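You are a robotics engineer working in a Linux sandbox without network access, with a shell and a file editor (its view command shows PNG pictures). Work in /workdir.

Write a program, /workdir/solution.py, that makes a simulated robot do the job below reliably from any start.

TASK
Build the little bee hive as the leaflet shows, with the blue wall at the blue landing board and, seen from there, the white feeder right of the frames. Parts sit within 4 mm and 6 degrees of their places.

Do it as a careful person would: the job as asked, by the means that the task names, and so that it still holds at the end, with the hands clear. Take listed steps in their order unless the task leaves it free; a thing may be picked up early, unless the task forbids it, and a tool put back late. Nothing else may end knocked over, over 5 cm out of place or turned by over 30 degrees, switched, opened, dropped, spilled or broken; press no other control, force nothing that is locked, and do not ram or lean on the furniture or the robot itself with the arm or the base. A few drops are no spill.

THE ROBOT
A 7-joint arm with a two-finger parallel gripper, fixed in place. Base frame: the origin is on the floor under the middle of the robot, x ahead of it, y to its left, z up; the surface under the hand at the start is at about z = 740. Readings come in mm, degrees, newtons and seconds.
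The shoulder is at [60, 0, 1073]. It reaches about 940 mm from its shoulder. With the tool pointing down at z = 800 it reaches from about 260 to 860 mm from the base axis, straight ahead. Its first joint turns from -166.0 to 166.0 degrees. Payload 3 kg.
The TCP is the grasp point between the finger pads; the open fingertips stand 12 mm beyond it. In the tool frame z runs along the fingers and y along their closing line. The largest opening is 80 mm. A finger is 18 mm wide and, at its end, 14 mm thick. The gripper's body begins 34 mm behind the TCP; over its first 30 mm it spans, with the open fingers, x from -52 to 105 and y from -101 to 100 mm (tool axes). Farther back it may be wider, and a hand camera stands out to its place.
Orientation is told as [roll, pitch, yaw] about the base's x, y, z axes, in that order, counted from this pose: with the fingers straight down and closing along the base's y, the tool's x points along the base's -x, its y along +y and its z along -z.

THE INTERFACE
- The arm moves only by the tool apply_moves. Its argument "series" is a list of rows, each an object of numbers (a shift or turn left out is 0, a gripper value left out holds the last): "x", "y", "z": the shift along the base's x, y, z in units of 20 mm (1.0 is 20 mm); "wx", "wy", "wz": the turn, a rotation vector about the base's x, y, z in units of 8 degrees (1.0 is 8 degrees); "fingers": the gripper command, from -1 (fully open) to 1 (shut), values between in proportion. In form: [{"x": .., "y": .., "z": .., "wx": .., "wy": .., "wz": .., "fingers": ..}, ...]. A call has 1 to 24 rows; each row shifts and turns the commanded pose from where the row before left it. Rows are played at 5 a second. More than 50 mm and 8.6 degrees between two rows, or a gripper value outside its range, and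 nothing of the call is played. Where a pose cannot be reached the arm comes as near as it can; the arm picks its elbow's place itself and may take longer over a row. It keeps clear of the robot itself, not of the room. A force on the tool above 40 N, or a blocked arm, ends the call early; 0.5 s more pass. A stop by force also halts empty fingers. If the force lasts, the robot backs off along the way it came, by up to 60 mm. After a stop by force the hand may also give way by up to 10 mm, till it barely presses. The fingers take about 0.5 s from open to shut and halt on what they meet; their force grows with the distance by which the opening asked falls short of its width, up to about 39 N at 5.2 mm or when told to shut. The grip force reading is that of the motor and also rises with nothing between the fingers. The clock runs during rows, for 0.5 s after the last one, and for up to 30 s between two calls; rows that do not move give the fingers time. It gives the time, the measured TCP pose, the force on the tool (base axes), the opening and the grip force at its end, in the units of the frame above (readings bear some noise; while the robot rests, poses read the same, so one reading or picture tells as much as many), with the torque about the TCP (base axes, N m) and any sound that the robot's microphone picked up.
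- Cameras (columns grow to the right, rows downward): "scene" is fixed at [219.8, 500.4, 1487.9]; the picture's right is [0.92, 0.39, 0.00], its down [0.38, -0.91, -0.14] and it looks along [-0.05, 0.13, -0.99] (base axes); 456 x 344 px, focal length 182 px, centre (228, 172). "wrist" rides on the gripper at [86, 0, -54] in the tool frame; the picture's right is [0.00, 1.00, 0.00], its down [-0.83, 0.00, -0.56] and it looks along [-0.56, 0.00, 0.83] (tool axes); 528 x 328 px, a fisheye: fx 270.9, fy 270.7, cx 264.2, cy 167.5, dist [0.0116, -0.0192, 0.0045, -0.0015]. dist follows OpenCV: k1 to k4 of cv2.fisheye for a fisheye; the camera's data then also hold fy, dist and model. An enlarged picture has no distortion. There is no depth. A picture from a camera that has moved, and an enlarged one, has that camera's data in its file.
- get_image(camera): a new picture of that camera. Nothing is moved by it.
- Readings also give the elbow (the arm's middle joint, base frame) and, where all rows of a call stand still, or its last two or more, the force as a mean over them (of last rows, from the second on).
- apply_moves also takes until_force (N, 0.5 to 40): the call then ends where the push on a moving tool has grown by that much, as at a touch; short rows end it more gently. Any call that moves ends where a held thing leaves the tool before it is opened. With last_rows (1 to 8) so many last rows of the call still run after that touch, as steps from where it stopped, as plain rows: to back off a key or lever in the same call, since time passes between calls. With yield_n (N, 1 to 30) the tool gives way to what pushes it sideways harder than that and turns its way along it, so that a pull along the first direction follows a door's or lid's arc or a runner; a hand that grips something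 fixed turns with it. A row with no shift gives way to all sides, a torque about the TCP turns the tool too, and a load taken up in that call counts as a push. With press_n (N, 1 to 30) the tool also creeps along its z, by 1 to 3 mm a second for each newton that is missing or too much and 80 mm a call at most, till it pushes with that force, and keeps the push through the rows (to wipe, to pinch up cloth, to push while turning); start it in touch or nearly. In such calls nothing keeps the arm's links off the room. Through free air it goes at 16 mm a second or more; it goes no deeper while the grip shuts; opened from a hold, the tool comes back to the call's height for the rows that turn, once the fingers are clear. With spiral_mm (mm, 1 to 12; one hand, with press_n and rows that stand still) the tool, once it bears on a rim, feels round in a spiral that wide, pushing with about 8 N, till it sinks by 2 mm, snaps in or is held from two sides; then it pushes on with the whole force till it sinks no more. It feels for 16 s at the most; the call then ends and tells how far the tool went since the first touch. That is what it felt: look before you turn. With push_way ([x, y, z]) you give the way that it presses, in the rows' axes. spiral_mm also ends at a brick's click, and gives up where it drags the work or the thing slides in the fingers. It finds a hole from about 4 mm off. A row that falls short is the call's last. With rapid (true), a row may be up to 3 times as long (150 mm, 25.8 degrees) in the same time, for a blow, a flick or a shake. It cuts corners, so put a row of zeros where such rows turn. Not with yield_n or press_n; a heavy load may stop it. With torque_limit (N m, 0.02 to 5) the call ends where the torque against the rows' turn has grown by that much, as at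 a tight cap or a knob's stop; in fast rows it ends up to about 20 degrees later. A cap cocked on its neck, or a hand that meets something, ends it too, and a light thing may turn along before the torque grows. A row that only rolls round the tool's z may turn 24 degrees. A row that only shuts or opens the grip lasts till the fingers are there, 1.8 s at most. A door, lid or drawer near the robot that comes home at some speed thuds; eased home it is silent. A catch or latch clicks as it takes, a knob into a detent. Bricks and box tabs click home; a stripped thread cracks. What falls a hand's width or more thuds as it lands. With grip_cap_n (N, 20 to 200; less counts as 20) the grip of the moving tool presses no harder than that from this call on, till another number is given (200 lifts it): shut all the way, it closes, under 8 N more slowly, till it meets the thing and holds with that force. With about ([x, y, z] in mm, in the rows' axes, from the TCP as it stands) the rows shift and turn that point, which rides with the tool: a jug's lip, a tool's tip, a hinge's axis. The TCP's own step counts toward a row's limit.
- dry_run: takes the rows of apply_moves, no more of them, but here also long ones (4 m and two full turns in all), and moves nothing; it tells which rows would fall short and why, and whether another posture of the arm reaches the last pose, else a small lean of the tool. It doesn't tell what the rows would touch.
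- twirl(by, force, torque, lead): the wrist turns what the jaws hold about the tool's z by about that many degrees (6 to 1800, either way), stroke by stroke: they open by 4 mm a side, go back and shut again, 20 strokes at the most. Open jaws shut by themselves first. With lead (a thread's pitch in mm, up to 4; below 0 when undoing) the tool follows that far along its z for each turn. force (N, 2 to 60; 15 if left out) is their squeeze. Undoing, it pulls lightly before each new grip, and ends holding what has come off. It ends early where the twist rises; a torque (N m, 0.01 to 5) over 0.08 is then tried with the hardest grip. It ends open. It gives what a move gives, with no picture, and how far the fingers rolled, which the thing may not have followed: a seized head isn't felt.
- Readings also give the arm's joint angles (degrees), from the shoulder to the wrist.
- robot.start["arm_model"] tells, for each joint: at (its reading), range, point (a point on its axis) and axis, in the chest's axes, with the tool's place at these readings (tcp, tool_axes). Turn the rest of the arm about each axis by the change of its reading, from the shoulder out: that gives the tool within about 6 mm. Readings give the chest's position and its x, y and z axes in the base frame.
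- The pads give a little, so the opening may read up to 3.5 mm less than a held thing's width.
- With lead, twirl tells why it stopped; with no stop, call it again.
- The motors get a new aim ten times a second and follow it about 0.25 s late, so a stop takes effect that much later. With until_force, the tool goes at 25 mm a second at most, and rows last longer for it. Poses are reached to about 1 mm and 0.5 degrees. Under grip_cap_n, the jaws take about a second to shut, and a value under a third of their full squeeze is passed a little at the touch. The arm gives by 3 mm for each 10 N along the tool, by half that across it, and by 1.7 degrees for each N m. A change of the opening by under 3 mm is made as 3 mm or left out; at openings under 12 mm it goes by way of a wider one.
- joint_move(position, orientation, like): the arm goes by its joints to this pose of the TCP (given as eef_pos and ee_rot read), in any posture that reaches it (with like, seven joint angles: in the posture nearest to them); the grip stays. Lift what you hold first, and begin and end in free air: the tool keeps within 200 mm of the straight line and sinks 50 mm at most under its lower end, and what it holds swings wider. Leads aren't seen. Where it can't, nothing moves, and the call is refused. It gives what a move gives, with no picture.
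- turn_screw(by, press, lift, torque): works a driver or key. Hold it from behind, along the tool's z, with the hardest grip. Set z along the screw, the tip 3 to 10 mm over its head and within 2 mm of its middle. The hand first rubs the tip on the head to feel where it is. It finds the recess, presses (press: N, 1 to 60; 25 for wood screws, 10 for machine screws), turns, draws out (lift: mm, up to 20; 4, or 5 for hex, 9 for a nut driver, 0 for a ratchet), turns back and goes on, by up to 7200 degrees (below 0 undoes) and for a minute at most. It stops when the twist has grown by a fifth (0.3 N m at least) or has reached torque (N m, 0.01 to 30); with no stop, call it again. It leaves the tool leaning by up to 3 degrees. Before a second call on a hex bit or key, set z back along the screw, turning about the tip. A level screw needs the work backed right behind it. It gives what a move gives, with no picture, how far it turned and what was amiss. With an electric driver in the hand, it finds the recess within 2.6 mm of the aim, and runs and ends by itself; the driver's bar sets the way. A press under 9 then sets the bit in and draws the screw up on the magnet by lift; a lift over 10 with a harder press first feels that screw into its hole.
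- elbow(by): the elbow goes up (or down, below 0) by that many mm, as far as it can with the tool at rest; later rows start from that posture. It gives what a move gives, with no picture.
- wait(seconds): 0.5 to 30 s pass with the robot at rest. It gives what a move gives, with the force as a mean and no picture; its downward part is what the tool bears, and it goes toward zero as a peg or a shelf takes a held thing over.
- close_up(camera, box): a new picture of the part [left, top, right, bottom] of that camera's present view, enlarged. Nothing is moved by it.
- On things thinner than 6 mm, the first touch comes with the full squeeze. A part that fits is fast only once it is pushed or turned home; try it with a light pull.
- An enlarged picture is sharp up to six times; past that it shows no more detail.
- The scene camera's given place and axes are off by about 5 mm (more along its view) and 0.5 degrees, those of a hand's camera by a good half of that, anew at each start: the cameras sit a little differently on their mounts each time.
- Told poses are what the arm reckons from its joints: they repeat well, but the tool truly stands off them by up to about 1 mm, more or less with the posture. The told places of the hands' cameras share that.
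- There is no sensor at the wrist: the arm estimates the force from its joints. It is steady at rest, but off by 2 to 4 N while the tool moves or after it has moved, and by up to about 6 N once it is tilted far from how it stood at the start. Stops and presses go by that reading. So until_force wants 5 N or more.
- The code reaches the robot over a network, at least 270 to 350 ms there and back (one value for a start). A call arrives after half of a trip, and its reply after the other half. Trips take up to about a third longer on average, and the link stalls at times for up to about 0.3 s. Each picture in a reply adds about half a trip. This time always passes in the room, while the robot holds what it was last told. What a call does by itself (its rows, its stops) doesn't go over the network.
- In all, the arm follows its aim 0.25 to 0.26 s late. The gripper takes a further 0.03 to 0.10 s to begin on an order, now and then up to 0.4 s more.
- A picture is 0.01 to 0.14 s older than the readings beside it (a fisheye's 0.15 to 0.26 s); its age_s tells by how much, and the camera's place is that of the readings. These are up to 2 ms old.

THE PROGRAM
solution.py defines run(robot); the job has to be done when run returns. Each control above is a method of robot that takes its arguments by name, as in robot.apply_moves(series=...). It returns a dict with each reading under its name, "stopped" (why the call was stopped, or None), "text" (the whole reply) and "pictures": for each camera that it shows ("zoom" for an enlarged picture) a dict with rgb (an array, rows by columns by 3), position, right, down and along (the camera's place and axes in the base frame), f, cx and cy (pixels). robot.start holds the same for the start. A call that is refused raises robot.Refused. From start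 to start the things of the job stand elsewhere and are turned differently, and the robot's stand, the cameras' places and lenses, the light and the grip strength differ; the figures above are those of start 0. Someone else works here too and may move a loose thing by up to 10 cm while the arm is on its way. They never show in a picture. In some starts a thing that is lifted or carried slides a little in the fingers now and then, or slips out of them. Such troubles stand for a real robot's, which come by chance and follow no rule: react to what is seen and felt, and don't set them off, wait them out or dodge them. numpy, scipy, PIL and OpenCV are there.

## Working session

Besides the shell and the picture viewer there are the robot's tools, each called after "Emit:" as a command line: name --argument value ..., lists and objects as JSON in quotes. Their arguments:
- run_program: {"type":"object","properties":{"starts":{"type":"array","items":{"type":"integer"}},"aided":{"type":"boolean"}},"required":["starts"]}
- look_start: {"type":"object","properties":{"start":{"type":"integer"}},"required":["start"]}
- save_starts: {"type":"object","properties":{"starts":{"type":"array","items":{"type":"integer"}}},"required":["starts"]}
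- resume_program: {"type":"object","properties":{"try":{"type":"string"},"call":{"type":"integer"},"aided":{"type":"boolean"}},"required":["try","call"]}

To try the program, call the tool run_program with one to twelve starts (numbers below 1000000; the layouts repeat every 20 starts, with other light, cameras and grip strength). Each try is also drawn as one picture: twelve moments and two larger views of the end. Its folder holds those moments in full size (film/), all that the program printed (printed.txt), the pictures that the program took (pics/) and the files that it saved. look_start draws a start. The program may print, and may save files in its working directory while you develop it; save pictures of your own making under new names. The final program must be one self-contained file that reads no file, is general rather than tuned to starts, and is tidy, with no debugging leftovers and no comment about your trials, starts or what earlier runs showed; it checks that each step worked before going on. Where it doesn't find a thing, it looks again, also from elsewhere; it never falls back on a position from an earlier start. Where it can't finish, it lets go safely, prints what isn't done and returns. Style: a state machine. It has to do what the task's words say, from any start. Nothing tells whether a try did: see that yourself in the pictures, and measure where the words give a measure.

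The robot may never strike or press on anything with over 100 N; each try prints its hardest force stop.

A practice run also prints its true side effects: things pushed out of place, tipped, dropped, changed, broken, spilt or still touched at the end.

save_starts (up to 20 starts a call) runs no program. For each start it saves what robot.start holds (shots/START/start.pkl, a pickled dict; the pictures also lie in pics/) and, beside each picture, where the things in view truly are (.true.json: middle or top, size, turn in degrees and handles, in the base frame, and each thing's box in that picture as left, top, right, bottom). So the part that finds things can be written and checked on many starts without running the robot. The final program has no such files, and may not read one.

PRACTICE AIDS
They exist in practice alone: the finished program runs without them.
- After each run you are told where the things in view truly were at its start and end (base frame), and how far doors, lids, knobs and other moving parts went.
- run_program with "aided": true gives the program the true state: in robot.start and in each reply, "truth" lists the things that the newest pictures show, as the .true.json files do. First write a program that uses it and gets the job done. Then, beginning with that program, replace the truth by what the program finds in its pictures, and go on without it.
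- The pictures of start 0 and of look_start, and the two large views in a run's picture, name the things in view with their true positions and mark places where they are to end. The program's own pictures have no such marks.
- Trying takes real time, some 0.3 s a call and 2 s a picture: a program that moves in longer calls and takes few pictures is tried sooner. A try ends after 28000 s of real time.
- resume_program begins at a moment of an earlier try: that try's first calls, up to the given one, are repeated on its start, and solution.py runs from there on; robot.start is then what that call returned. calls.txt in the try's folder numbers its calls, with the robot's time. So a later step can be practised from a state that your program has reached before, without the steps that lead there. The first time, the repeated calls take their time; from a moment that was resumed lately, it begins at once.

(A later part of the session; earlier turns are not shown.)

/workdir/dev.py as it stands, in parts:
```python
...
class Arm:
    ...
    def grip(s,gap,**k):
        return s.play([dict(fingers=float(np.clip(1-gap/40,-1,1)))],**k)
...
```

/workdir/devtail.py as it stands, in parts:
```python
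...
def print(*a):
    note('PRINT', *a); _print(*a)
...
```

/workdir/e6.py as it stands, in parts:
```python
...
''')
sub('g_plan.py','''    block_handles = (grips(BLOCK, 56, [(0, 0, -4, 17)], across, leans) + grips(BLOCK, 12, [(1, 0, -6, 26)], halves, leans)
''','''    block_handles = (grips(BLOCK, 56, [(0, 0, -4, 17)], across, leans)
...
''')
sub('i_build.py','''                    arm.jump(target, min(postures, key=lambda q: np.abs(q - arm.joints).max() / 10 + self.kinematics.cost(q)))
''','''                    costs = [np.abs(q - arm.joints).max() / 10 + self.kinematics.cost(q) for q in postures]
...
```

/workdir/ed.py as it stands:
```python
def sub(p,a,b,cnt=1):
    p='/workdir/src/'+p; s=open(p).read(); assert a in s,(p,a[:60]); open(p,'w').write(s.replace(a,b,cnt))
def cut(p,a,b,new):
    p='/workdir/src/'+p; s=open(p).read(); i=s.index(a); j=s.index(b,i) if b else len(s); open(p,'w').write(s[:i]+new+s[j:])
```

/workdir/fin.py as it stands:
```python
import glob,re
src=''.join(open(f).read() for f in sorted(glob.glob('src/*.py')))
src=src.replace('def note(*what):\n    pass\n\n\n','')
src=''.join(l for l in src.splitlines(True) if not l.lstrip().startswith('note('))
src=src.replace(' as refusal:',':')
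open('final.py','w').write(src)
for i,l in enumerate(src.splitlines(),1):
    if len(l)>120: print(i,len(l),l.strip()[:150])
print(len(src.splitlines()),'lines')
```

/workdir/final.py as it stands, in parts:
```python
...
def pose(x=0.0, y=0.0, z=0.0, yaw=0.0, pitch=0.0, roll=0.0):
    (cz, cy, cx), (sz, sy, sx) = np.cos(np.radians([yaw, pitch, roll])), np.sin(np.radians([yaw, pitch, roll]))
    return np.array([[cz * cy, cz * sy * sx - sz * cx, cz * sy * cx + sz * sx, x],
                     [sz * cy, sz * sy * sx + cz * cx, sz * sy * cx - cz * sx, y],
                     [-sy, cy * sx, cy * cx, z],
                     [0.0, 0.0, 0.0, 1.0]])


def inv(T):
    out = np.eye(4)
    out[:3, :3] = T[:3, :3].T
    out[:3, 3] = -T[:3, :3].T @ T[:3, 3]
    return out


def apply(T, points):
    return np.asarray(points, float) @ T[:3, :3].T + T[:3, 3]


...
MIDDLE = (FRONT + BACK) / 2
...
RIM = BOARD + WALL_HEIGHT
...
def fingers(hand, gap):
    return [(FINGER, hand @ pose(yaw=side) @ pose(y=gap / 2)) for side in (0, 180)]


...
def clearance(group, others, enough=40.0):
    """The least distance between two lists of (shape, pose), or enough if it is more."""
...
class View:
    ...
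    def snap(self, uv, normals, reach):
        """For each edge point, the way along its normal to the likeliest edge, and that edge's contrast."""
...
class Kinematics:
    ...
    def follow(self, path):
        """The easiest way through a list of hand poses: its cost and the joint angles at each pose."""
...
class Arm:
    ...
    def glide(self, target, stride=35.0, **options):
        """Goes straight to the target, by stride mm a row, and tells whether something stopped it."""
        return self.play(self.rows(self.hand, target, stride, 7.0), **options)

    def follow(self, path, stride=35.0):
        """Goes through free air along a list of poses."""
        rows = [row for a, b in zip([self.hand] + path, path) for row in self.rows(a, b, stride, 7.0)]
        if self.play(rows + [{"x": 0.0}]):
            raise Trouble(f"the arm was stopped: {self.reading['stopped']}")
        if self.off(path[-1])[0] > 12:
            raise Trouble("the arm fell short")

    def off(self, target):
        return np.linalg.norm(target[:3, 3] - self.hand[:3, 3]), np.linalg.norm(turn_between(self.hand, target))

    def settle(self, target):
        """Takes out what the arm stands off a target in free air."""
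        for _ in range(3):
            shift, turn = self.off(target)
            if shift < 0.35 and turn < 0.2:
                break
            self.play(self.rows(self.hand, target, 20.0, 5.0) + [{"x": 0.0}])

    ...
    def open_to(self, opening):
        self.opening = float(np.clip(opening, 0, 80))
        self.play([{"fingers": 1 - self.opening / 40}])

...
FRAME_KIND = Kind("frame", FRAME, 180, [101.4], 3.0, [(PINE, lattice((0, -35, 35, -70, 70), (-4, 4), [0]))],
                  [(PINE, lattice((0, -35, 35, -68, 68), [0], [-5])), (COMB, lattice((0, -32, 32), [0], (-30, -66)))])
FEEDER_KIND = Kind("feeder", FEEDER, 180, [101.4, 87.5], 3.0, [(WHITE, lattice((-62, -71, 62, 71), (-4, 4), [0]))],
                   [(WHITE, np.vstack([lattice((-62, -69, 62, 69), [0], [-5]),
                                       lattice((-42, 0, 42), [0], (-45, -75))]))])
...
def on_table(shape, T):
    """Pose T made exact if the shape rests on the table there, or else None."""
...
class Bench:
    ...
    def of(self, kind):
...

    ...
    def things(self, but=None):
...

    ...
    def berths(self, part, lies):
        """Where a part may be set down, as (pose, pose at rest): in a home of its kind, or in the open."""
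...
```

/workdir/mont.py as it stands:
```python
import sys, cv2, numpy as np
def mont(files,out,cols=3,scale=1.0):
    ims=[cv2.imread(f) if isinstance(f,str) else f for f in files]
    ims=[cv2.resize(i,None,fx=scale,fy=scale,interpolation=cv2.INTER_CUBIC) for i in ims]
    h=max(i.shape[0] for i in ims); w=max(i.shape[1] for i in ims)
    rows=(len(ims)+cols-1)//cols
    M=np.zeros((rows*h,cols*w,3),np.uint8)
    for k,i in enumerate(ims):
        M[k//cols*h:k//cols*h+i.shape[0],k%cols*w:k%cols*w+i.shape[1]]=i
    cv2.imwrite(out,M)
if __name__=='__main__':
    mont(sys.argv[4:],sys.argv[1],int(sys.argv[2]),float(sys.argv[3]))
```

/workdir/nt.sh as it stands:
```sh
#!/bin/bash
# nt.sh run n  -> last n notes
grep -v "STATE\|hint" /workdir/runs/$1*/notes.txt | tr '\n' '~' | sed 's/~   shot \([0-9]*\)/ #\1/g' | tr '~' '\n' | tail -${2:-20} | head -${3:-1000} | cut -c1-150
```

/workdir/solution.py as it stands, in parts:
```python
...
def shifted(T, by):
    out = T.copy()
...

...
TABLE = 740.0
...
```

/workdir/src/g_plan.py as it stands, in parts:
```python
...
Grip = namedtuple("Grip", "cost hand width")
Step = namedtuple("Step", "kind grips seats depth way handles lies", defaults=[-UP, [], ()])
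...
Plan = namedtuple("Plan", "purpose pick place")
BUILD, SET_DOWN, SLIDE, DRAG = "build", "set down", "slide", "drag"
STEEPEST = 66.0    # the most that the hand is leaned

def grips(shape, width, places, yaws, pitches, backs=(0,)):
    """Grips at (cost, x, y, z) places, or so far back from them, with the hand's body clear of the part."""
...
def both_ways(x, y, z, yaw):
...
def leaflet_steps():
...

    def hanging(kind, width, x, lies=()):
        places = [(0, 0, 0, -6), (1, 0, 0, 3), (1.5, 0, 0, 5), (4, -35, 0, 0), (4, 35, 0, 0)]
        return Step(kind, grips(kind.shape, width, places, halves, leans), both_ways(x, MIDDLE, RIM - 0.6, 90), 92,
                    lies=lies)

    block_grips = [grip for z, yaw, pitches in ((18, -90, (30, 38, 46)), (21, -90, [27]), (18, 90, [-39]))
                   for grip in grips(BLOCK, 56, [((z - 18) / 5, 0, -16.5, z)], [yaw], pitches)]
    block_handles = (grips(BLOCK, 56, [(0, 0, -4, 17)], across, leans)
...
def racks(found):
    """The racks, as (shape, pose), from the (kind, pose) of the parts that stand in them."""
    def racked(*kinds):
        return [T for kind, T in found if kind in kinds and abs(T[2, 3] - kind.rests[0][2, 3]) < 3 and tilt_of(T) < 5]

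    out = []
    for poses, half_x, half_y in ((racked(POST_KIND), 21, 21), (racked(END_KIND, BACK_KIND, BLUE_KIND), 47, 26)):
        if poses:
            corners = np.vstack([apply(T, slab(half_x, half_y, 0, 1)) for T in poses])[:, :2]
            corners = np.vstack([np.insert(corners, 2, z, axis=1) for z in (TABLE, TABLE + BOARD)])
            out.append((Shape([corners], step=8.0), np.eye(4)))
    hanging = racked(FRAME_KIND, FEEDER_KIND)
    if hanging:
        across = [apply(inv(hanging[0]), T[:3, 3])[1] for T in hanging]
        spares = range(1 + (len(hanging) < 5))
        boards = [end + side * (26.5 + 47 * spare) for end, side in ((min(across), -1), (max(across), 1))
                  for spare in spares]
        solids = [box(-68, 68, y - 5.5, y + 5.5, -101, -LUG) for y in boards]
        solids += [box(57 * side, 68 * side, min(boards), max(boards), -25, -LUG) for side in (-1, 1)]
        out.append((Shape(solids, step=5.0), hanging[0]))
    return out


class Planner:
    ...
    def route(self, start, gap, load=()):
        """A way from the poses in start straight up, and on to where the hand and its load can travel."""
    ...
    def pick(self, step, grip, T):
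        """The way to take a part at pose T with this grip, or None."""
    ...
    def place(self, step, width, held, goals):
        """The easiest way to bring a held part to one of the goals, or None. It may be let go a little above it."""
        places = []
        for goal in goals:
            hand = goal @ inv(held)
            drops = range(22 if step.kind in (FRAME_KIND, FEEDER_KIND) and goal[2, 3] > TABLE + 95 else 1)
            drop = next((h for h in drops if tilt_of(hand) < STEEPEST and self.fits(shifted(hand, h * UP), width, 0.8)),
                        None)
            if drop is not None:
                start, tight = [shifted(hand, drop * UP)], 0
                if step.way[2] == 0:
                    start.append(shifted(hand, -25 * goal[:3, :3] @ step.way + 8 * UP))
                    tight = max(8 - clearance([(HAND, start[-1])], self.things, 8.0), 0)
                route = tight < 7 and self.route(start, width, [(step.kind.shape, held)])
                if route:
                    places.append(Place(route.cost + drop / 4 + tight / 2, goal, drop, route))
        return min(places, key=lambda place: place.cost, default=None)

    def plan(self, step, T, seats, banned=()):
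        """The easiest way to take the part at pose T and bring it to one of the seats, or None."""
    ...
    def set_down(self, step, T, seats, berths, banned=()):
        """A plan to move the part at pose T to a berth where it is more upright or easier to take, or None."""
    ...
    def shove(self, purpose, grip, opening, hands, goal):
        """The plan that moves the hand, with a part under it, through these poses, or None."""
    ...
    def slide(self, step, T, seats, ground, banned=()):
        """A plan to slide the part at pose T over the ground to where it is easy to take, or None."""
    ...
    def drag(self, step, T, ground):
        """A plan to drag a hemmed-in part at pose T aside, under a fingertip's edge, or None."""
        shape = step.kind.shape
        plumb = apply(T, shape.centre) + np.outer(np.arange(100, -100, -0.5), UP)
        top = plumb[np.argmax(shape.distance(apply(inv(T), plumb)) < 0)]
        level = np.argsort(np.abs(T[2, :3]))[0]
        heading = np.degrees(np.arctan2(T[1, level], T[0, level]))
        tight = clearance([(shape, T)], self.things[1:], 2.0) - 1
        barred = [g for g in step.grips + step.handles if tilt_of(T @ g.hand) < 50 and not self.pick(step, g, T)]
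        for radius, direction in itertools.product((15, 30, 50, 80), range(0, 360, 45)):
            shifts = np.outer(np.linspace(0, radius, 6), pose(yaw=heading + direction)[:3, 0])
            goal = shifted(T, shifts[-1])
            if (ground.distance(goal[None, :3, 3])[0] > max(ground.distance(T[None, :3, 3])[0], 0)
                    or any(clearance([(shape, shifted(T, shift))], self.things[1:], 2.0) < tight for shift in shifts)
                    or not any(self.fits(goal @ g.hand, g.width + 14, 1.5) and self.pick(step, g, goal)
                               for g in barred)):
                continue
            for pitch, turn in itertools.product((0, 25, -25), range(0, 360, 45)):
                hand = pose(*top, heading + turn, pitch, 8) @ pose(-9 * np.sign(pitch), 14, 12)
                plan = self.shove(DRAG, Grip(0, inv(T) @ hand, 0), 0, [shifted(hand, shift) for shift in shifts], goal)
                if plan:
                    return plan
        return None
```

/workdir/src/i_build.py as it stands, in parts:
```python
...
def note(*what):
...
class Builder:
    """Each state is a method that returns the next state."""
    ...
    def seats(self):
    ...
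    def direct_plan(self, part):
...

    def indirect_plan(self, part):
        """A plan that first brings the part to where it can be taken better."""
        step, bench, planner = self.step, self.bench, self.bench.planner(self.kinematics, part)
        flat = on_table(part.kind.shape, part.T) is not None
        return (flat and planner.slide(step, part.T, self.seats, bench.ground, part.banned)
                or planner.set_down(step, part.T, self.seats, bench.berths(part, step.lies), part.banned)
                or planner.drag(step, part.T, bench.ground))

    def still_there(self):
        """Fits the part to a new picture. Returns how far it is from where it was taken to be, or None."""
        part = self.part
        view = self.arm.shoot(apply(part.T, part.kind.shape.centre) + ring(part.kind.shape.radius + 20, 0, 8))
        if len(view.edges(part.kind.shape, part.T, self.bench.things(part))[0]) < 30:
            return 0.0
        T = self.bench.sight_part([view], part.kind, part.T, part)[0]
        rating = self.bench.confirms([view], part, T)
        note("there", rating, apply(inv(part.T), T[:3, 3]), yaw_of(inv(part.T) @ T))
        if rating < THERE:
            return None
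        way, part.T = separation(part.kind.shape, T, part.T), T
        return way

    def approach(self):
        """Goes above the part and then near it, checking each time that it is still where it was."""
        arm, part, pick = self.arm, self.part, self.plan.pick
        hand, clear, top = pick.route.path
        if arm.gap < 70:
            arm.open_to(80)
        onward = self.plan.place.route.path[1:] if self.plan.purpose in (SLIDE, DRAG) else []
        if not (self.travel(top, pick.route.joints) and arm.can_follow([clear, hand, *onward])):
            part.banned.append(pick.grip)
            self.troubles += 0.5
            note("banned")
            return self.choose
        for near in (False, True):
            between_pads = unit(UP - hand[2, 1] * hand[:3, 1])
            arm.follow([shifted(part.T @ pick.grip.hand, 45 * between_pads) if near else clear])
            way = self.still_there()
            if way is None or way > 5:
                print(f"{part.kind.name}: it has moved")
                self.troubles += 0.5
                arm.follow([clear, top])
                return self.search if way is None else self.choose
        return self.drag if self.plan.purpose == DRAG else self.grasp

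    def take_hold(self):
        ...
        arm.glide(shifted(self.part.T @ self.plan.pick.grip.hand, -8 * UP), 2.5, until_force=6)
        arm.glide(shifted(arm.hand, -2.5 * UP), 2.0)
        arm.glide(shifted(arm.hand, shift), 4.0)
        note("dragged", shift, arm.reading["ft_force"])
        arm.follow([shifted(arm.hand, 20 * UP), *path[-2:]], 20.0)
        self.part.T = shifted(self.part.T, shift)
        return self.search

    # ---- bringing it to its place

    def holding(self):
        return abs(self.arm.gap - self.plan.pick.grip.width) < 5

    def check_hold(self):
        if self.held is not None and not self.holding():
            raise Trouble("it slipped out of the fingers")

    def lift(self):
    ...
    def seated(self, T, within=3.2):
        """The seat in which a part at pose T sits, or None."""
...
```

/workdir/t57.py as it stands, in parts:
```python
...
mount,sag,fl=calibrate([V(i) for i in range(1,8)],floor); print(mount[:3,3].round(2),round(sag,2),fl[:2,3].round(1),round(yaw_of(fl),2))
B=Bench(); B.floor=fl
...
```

```bash
cd /workdir && export OMP_NUM_THREADS=1 && cat > e7.py <<'E'
from ed import *
sub('g_plan.py','''BUILD, SET_DOWN, SLIDE, DRAG = "build", "set down", "slide", "drag"
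''','''BUILD, SET_DOWN, SLIDE, DRAG, NUDGE = "build", "set down", "slide", "drag", "nudge"
HANGING = (FRAME_KIND, FEEDER_KIND)
''')
sub('g_plan.py','''    def hanging(kind, width, x, lies=()):
        places = [(0, 0, 0, -6), (1, 0, 0, 3), (1.5, 0, 0, 5), (4, -35, 0, 0), (4, 35, 0, 0)]
        return Step(kind, grips(kind.shape, width, places, halves, leans), both_ways(x, MIDDLE, RIM - 0.6, 90), 92,
                    lies=lies)
''','''    def hanging(kind, width, x, lies=()):
        """Leaning back brings the camera too near a lug to measure well, so those grips cost more."""
        places = np.array([(0, 0, 0, -6), (1, 0, 0, 3), (1.5, 0, 0, 5), (4, -35, 0, 0), (4, 35, 0, 0)])
        every = (grips(kind.shape, width, places, halves, (0, 15, 28))
                 + grips(kind.shape, width, places + [3, 0, 0, 0], halves, (-15, -28)))
        return Step(kind, sorted(every, key=lambda grip: grip.cost), both_ways(x, MIDDLE, RIM - 0.6, 90), 92, lies=lies)
''')
sub('g_plan.py','step.kind in (FRAME_KIND, FEEDER_KIND) and','step.kind in HANGING and')
sub('g_plan.py','racked(FRAME_KIND, FEEDER_KIND)','racked(*HANGING)')
sub('g_plan.py','''        tight = clearance([(shape, T)], self.things[1:], 2.0) - 1
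''','''        tight = max(clearance([(shape, T)], self.things[1:], 2.0) - 1, -1.5)
''')
sub('g_plan.py','''self.things[1:], 2.0) < tight for shift in shifts)''','''self.things[1:], 2.0) < tight for shift in shifts[1:])''')
open('src/g_plan.py','a').write('''
    def nudge(self, shape, T, seat):
        """A plan to push a part that hangs off centre at pose T along its notches, by a lug's end, or None."""
        along, *across = apply(inv(seat), T[:3, 3])
        plans = []
        for beside, (yaw, half) in itertools.product((0, -6, 6), ((0, 9), (180, 9), (90, 14), (270, 14))):
            home = shape.corners[:, 0].max() + half
            hands = [seat @ pose(np.sign(along) * (home + back), beside, 3, yaw) for back in (16, 8, 0)]
            plans.append(np.hypot(*across) < 3.5 and self.shove(NUDGE, Grip(0, inv(T) @ hands[0], 0), 0, hands, seat))
        return min(filter(None, plans), key=lambda plan: plan.pick.cost, default=None)
''')
cut('i_build.py','    def indirect_plan(self, part):','    def still_there(self):','''    def indirect_plan(self, part):
        """A plan that first brings the part to where it can be taken better, or that pushes it into place."""
        step, bench, planner = self.step, self.bench, self.bench.planner(self.kinematics, part)
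        flat, seat = on_table(part.kind.shape, part.T) is not None, self.seated(part.T, 12)
        if seat is not None and part.kind in HANGING:
            return planner.nudge(part.kind.shape, part.T, seat)
        return (flat and planner.slide(step, part.T, self.seats, bench.ground, part.banned)
                or planner.set_down(step, part.T, self.seats, bench.berths(part, step.lies), part.banned)
                or seat is None and planner.drag(step, part.T, bench.ground))

''')
sub('i_build.py','if self.plan.purpose in (SLIDE, DRAG) else []','if self.plan.purpose in (SLIDE, DRAG, NUDGE) else []')
sub('i_build.py','        return self.drag if self.plan.purpose == DRAG else self.grasp\n','        return {DRAG: self.drag, NUDGE: self.nudge}.get(self.plan.purpose, self.grasp)\n')
sub('i_build.py','''    # ---- bringing it to its place
''','''    def nudge(self):
        """Pushes a part that hangs off centre along its notches, with the shut fingers."""
        arm, path = self.arm, self.plan.place.route.path
        print(f"{self.part.kind.name}: it hangs off centre")
        arm.open_to(0)
        if not arm.glide(path[0], 5.0, until_force=8):
            arm.settle(path[0])
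            arm.glide(path[-3], 2.0, until_force=8)
            note("nudged", arm.off(path[-3]), arm.reading["ft_force"])
            arm.follow([path[0]], 8.0)
        arm.follow(self.plan.pick.route.path[1:], 15.0)
        self.part.T = self.plan.place.goal
        return self.search

    # ---- bringing it to its place
''')
E
python e7.py && ./mk.sh && python fin.py && cat > t62.py <<'E'
from t50 import *
runs=[r.split('/')[-1] for r in sorted(glob.glob('runs/031_*'))+sorted(glob.glob('runs/025_start6[1-8]'))]
for run in runs[int(sys.argv[1])::2]:
    out=[]
    for left in (8,7,6,5,4):
        try: B=snap(run,left,0)
        except IndexError: continue
        ps=[(B.direct_plan(p),p) for p in B.bench.of(B.step.kind)]; pl,part=min((p for p in ps if p[0]),key=lambda p:p[0].pick.cost+p[0].place.cost)
        H=inv(pl.pick.grip.hand); s=f"|{np.degrees(np.arctan2(H[0,2],H[2,2])):.0f} {pl.pick.cost+pl.place.cost:.1f}"
        for d in (-5.5,5.5):
            part.T=B.seats[0]@pose(x=d,z=-0.6); p=B.direct_plan(part) or B.indirect_plan(part); s+=' '+(p.purpose[0]+f'{p.pick.cost:.0f}' if p else 'NONE')
        out.append(s)
    print(run[-3:],*out,flush=True)
E
(timeout 560 python t62.py 0 > o1.txt 2>&1 &) ; timeout 560 python t62.py 1 > o2.txt 2>&1; sleep 10; cat o1.txt o2.txt
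```

```text
2164 solution.py
1279 121 or any(clearance([(shape, shifted(T, shift))], self.things[1:], 2.0) < tight for shift in shifts[1:])
2077 lines
100 |0 3.9 n0 n0 |0 0.0 n0 n0 |0 0.0 n0 n0 |0 1.0 n0 n0 |0 3.8 n0 n0
110 |0 3.3 n0 n0 |0 0.0 n0 n0 |0 0.0 n0 n0 |0 1.0 n0 n0 |0 3.8 n0 n0
112 |0 3.3 n0 n0 |0 0.0 n0 n0 |0 0.0 n0 n0 |0 1.0 n0 n0 |0 3.8 n0 n0
114 |0 3.3 n0 n0 |0 0.0 n0 n0 |0 0.0 n0 n0 |0 1.0 n0 n0 |0 3.8 n0 n0
116
118 |0 3.3 n0 n0 |0 0.0 n0 n0 |0 0.0 n0 n0 |0 1.0 n0 n0 |0 3.8 n0 n0
t61 |0 3.4 n0 n0 |0 0.4 n0 n0 |0 1.2 n0 n0 |0 1.6 n0 n0 |-15 4.9 n0 n0
t63 |0 3.4 n0 n0 |0 0.3 n0 n0 |-15 1.7 n0 n0 |0 1.1 n0 n0 |0 4.7 n0 n0
t65 |0 3.8 n0 n0 |0 0.0 n0 n0 |0 0.0 n0 n0 |0 1.0 n0 n0 |0 3.8 n0 n0
t67 |0 3.3 n0 n0 |0 0.0 n0 n0 |0 1.0 n0 n0 |0 1.0 n0 n0 |0 3.8 n0 n0
109 |0 3.3 n0 n0 |0 0.1 n0 n0 |-15 1.7 n0 n0 |0 1.9 n0 n0 |0 4.4 n0 n0
111 |0 3.3 n1 n0 |0 0.0 n0 n0 |0 1.0 n0 n0 |0 1.0 n0 n0 |0 3.8 n0 n0
113 |0 3.3 n0 n0 |-15 0.6 n0 n0 |0 1.0 n0 n0 |0 1.1 n0 n0 |0 3.8 n0 n0
115 |0 3.9 n0 n0 |0 0.1 n0 n0 |0 1.1 n0 n0 |-15 2.1 n0 n0 |0 3.8 n0 n0
117 |0 3.3 n0 n0 |0 0.0 n0 n0 |0 1.0 n0 n0 |0 1.0 n0 n0 |0 3.8 n0 n0
119 |0 3.4 n0 n0 |0 0.6 n0 n0 |0 1.2 n0 n0 |0 1.0 n0 n0 |0 3.8 n0 n0
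t62 |0 3.3 n0 n0 |0 0.0 n0 n0 |0 0.0 n0 n0 |0 1.0 n0 n0 |0 3.8 n0 n0
t64 |0 3.8 n0 n0 |0 0.5 n0 n0 |0 1.1 n0 n0 |-15 1.6 n0 n0 |0 3.8 n0 n0
t66 |0 3.3 n0 n0 |0 0.1 n0 n0 |0 2.0 n0 n0 |-15 2.1 n0 n0 |0 3.8 n0 n0
t68 |0 3.3 n0 n0 |0 0.1 n0 n0 |-15 1.7 n0 n0 |0 1.1 n0 n0 |0 4.3 n1 n0
```

```bash
cd /workdir && export OMP_NUM_THREADS=1 && python - <<'E'
from ed import *
sub('g_plan.py','''                    or any(clearance([(shape, shifted(T, shift))], self.things[1:], 2.0) < tight for shift in shifts[1:])
''','''                    or any(clearance([(shape, shifted(T, by))], self.things[1:], 2.0) < tight for by in shifts[1:])
''')
sub('i_build.py','''        if seat is not None and part.kind in HANGING:
            return planner.nudge(part.kind.shape, part.T, seat)
        return (flat and planner.slide(''','''        return (seat is not None and part.kind in HANGING and planner.nudge(part.kind.shape, part.T, seat)
                or flat and planner.slide(''')
E
python fin.py; python rs.py 025_start61 5 | head -2; python - <<'E'
from t57 import *
open('solution.py','a').write(f'''
def experiment(B):
    B.arm.mount,B.arm.sag=np.array({mount.tolist()}),{float(sag)}
    B.bench.floor=pose(415.7,-300,TABLE,-88.09)
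    part=B.part=B.bench.of(FRAME_KIND)[0]; B.plan=B.direct_plan(part); B.origin=part.T
    part.T=B.goal; B.find_floor=B.search; Builder.run(B)
''')
E
python -c "import solution"
```

```text
2076 lines
2163 solution.py
/workdir/runs/025_start61 799.4
[1.58 0.48 2.49] 0.31 [ 415.3 -301.4] -88.09
```

Emit:
resume_program --try "034_start201" --call 462

```text
start 201: the program ran to its end; ended at 1141 s after 180 calls; force stops 0; side effects: none; picture: runs/035_start201/film.png
truly, at the start (base frame, mm): hive floor board middle [415.0, -302.0, 752.0], turned -88.0 degrees; corner post middle [593.0, -210.0, 807.0], turned -90.0 degrees; corner post middle [593.0, -270.0, 807.0], turned 0.0 degrees; corner post middle [593.0, -330.0, 807.0], turned -90.0 degrees; corner post middle [593.0, -390.0, 807.0], turned 0.0 degrees; end wall middle [284.0, -20.0, 798.0], turned -90.0 degrees; end wall middle [330.0, -20.0, 798.0], turned -90.0 degrees; notched wall middle [376.0, -20.0, 798.0], turned -90.0 degrees; entrance wall middle [422.0, -20.0, 798.0], turned -90.0 degrees; comb frame middle [553.0, 84.0, 796.0], turned -90.0 degrees; comb frame middle [553.0, 37.0, 796.0], turned -90.0 degrees; comb frame middle [553.0, -10.0, 796.0], turned -90.0 degrees; comb frame middle [553.0, -57.0, 796.0], turned -90.0 degrees; syrup feeder middle [553.0, -104.0, 798.0], turned -90.0 degrees; entrance block middle [268.0, -378.0, 752.0], turned -131.0 degrees; crown board middle [368.0, -623.0, 751.0], turned -87.0 degrees
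truly, at the end (base frame, mm): hive floor board middle [415.0, -301.0, 752.0], turned -88.0 degrees; corner post middle [368.0, -402.0, 807.0], turned -178.0 degrees; corner post middle [500.0, -398.0, 807.0], turned -88.0 degrees; end wall middle [434.0, -400.0, 816.0], turned 2.0 degrees; entrance block middle [359.0, -302.0, 776.0], turned -88.0 degrees; hive roof middle [432.0, -301.0, 903.0], turned -88.0 degrees; leaflet middle [818.0, -294.0, 873.0], turned -91.0 degrees
frame: it hangs off centre
crown board: it has moved
The hive is built.
t=1141 cpu=42 shots=39
```

```bash
cd /workdir; ./nt.sh 035 200 | grep -v "^[0-9]* leg" | head -32
```

```text
   shot 0 #1 #2 #3
838 seek 0.74 [428.1,-333.66,867.47] 2.11 0.79
838 hive 0. 0.79 [-0.99,0.63] 0.2
838 plan frame nudge 0.03 0.03 [-96.52,5.14,3.83] 0.79 0. #4
866 there 0.8 [0.64,-0.14,0.] -0.17 #5
868 there 0.72 [0.11,0.02,0.] -0.03
868 PRINT frame: it hangs off centre
880 nudged [0.86,0.25] [0.4,-0.5,1.3] #6 #7 #8 #9
900 seek 0.75 [432.94,-333.8,867.75] 1.97 0.83
900 hive 0. 0.81 [0.1,-0.07] -0.
900 plan feeder build 2.14 2.79 [0.,0.,5.] 15. 11. #10
911 there 0.87 [0.88,3.09,-0.] 0.22 #11
913 there 0.83 [-0.14,-0.03,0.] 0.01
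923 gap False 25.4 [0.27,0.22] [0.4,0.9,0.3] #12
931 hive 0. 0.82 [-0.44,0.11] -0.1 #13
933 held 0.91 [1.43,1.08,1.01] 0.73 False
933 hive 0. 0.83 [-0.07,-0.1] 0.09
933 stray [0.84,0.68,0.]
941 entry [0.,0.] False 71.79 [-2.1,-0.2,1.6] [0.07,-0.32,0.08]
945 slide False 4.39 [-0.4,0.4,0.] [-0.09,-0.07,0.11]
947 seat False 0.09 [-0.4,0.3,-1.] [-0.04,-0.02,0.08] #14
952 hive 0. 0.76 [0.28,0.2] 0.02
952 verify True 0.88 [-1.05,0.73,-0.33] -0.
952 plan crown board build 0. 0.01 [0.,0.,21.5] 0. 0. #15
958 there 0.85 [-1.35,2.3,0.] -1.21
958 PRINT crown board: it has moved
961 plan crown board build 0. 0.01 [0.,0.,21.5] 0. 0. #16
964 there 0.86 [0.08,-0.47,0.] 0.05 #17
966 there 0.59 [-0.09,1.48,0.] -0.13
976 gap False 41.9 [0.37,0.2] [0.4,-1.1,1.4] #18 #19
990 held 0.89 [0.65,0.89,1.4] 0.42 False
990 stray [0.55,-0.38,0.]
```

```bash
cd /workdir && cat > pv.py <<'E'
import glob,cv2,sys
from mont import mont
d=glob.glob(f'runs/{sys.argv[1]}*')[0]
cu=[(int(l.split()[0]),float(l.split()[1])) for l in open(d+'/calls.txt').read().splitlines() if 'close_up' in l]
P=sorted(glob.glob(d+'/pics/*zoom.png')); n=len(P); ims=[]
for i in eval(sys.argv[2]):
    im=cv2.imread(P[i]); cv2.putText(im,f"{i%n} c{cu[i][0]} t{cu[i][1]:.0f}",(4,34),0,1.2,(0,255,255),3); ims.append(im)
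mont(ims,'pics/m.png',int(sys.argv[3]),float(sys.argv[4])); print(n)
E
python pv.py 034_start210 "range(-40,0)" 8 0.32
```

```text
186
```

View /workdir/pics/m.png

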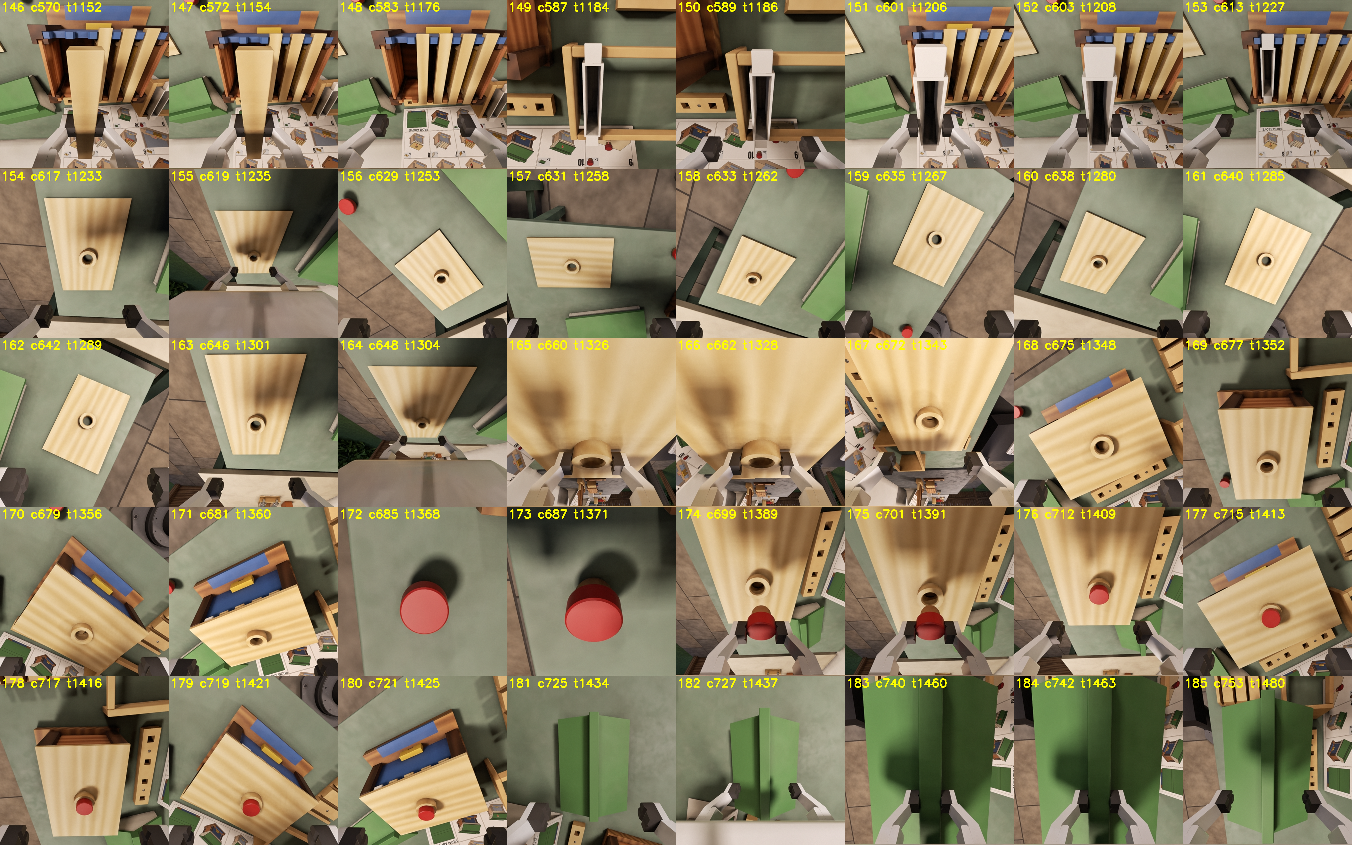

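```bash
cd /workdir && python fin.py && cp final.py solution.py && python -c "import solution; print('ok')" && wc -l solution.py && ls runs | tail -20 && sed -n 1,120p solution.py
```

```text
2076 lines
ok
2076 solution.py
031_start115
031_start116
031_start117
031_start118
031_start119
032_start116
033_start116
034_start200
034_start201
034_start202
034_start203
034_start204
034_start205
034_start206
034_start207
034_start208
034_start209
034_start210
034_start211
035_start201
"""Builds the little bee hive: posts, walls, entrance block, frames, feeder, crown board, plug, roof.

Lengths are in mm, angles in degrees, poses are 4 x 4 matrices in the robot's base frame.
"""
import copy
import itertools
from collections import Counter, namedtuple

import cv2
import numpy as np
from scipy.spatial import ConvexHull
from scipy.spatial.transform import Rotation

UP = np.array([0.0, 0.0, 1.0])


# ---------------------------------------------------------------- poses and solids

def pose(x=0.0, y=0.0, z=0.0, yaw=0.0, pitch=0.0, roll=0.0):
    (cz, cy, cx), (sz, sy, sx) = np.cos(np.radians([yaw, pitch, roll])), np.sin(np.radians([yaw, pitch, roll]))
    return np.array([[cz * cy, cz * sy * sx - sz * cx, cz * sy * cx + sz * sx, x],
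                     [sz * cy, sz * sy * sx + cz * cx, sz * sy * cx - cz * sx, y],
                     [-sy, cy * sx, cy * cx, z],
                     [0.0, 0.0, 0.0, 1.0]])


def inv(T):
    out = np.eye(4)
    out[:3, :3] = T[:3, :3].T
    out[:3, 3] = -T[:3, :3].T @ T[:3, 3]
    return out


def apply(T, points):
    return np.asarray(points, float) @ T[:3, :3].T + T[:3, 3]


def shifted(T, by):
    out = T.copy()
    out[:3, 3] += by
    return out


def unit(v):
    return v / np.maximum(np.linalg.norm(v, axis=-1, keepdims=True), 1e-9)


def wrap(angle, period=360.0):
    return (angle + period / 2) % period - period / 2


def yaw_of(T):
    return np.degrees(np.arctan2(T[1, 0], T[0, 0]))


def tilt_of(T):
    return np.degrees(np.arccos(np.clip(T[2, 2], -1, 1)))


def turn_between(A, B):
    """The rotation vector, in base axes, that turns pose A into pose B."""
    return Rotation.from_matrix(B[:3, :3] @ A[:3, :3].T).as_rotvec(degrees=True)


def box(x0, x1, y0, y1, z0, z1):
    return lattice((x0, x1), (y0, y1), (z0, z1))


def slab(half_x, half_y, z0, z1):
    return box(-half_x, half_x, -half_y, half_y, z0, z1)


def ring(radius, z, sides=32):
    a = np.arange(sides) * 2 * np.pi / sides
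    return np.c_[radius * np.cos(a), radius * np.sin(a), np.full(sides, float(z))]


def lattice(xs, ys, zs):
    return np.array(list(itertools.product(xs, ys, zs)), float)


def rectangle(x0, x1, y0, y1, z):
    return np.array([[x0, y0, z], [x1, y0, z], [x1, y1, z], [x0, y1, z]], float)


class Shape:
    """A union of convex solids, with points along its edges and along outlines marked on its top."""

    def __init__(self, solids, marks=(), step=2.5):
        self.solids, self.marks = solids, marks
        self.corners = np.vstack(solids)
        self.centre = (self.corners.min(0) + self.corners.max(0)) / 2
        self.radius = np.linalg.norm(self.corners - self.centre, axis=1).max()
        hulls = [ConvexHull(s) for s in solids]
        self.planes = [np.unique(h.equations.round(5), axis=0) for h in hulls]
        rows = []
        for hull in hulls:
            for i, j in np.ndindex(*hull.neighbors.shape):
                k = hull.neighbors[i, j]
                n1, n2 = hull.equations[i, :3], hull.equations[k, :3]
                if k > i and n1 @ n2 < 0.9999:
                    rows.append(self.sample(*hull.points[np.delete(hull.simplices[i], j)], n1, n2, step))
        rows = np.vstack(rows)
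        p, n1, n2 = rows[:, :3], rows[:, 6:9], rows[:, 9:]
        cos = np.sum(n1 * n2, axis=1, keepdims=True)
        over_faces = p + 0.1 * n1 - 0.1 * unit(n2 - cos * n1), p + 0.1 * n2 - 0.1 * unit(n1 - cos * n2)
        rows = rows[(self.distance(over_faces[0]) > 0) & (self.distance(over_faces[1]) > 0)]
        drawn = [self.sample(a, b, UP, UP, step) for m in marks for a, b in zip(m, np.roll(m, -1, axis=0))]
        rows = np.vstack([rows] + drawn)
        self.points, self.tangents, self.n1, self.n2 = np.split(rows, 4, axis=1)
        cos = np.sum(self.n1 * self.n2, axis=1)
        self.sharp = (cos < 0.9) | (cos > 0.9999)

    @staticmethod
    def sample(a, b, n1, n2, step):
        n = max(1, int(round(np.linalg.norm(b - a) / step)))
        along = a + np.outer((np.arange(n) + 0.5) / n, b - a)
        return np.hstack([along, np.tile(np.r_[unit(b - a), n1, n2], (n, 1))])

    def distance(self, points):
```

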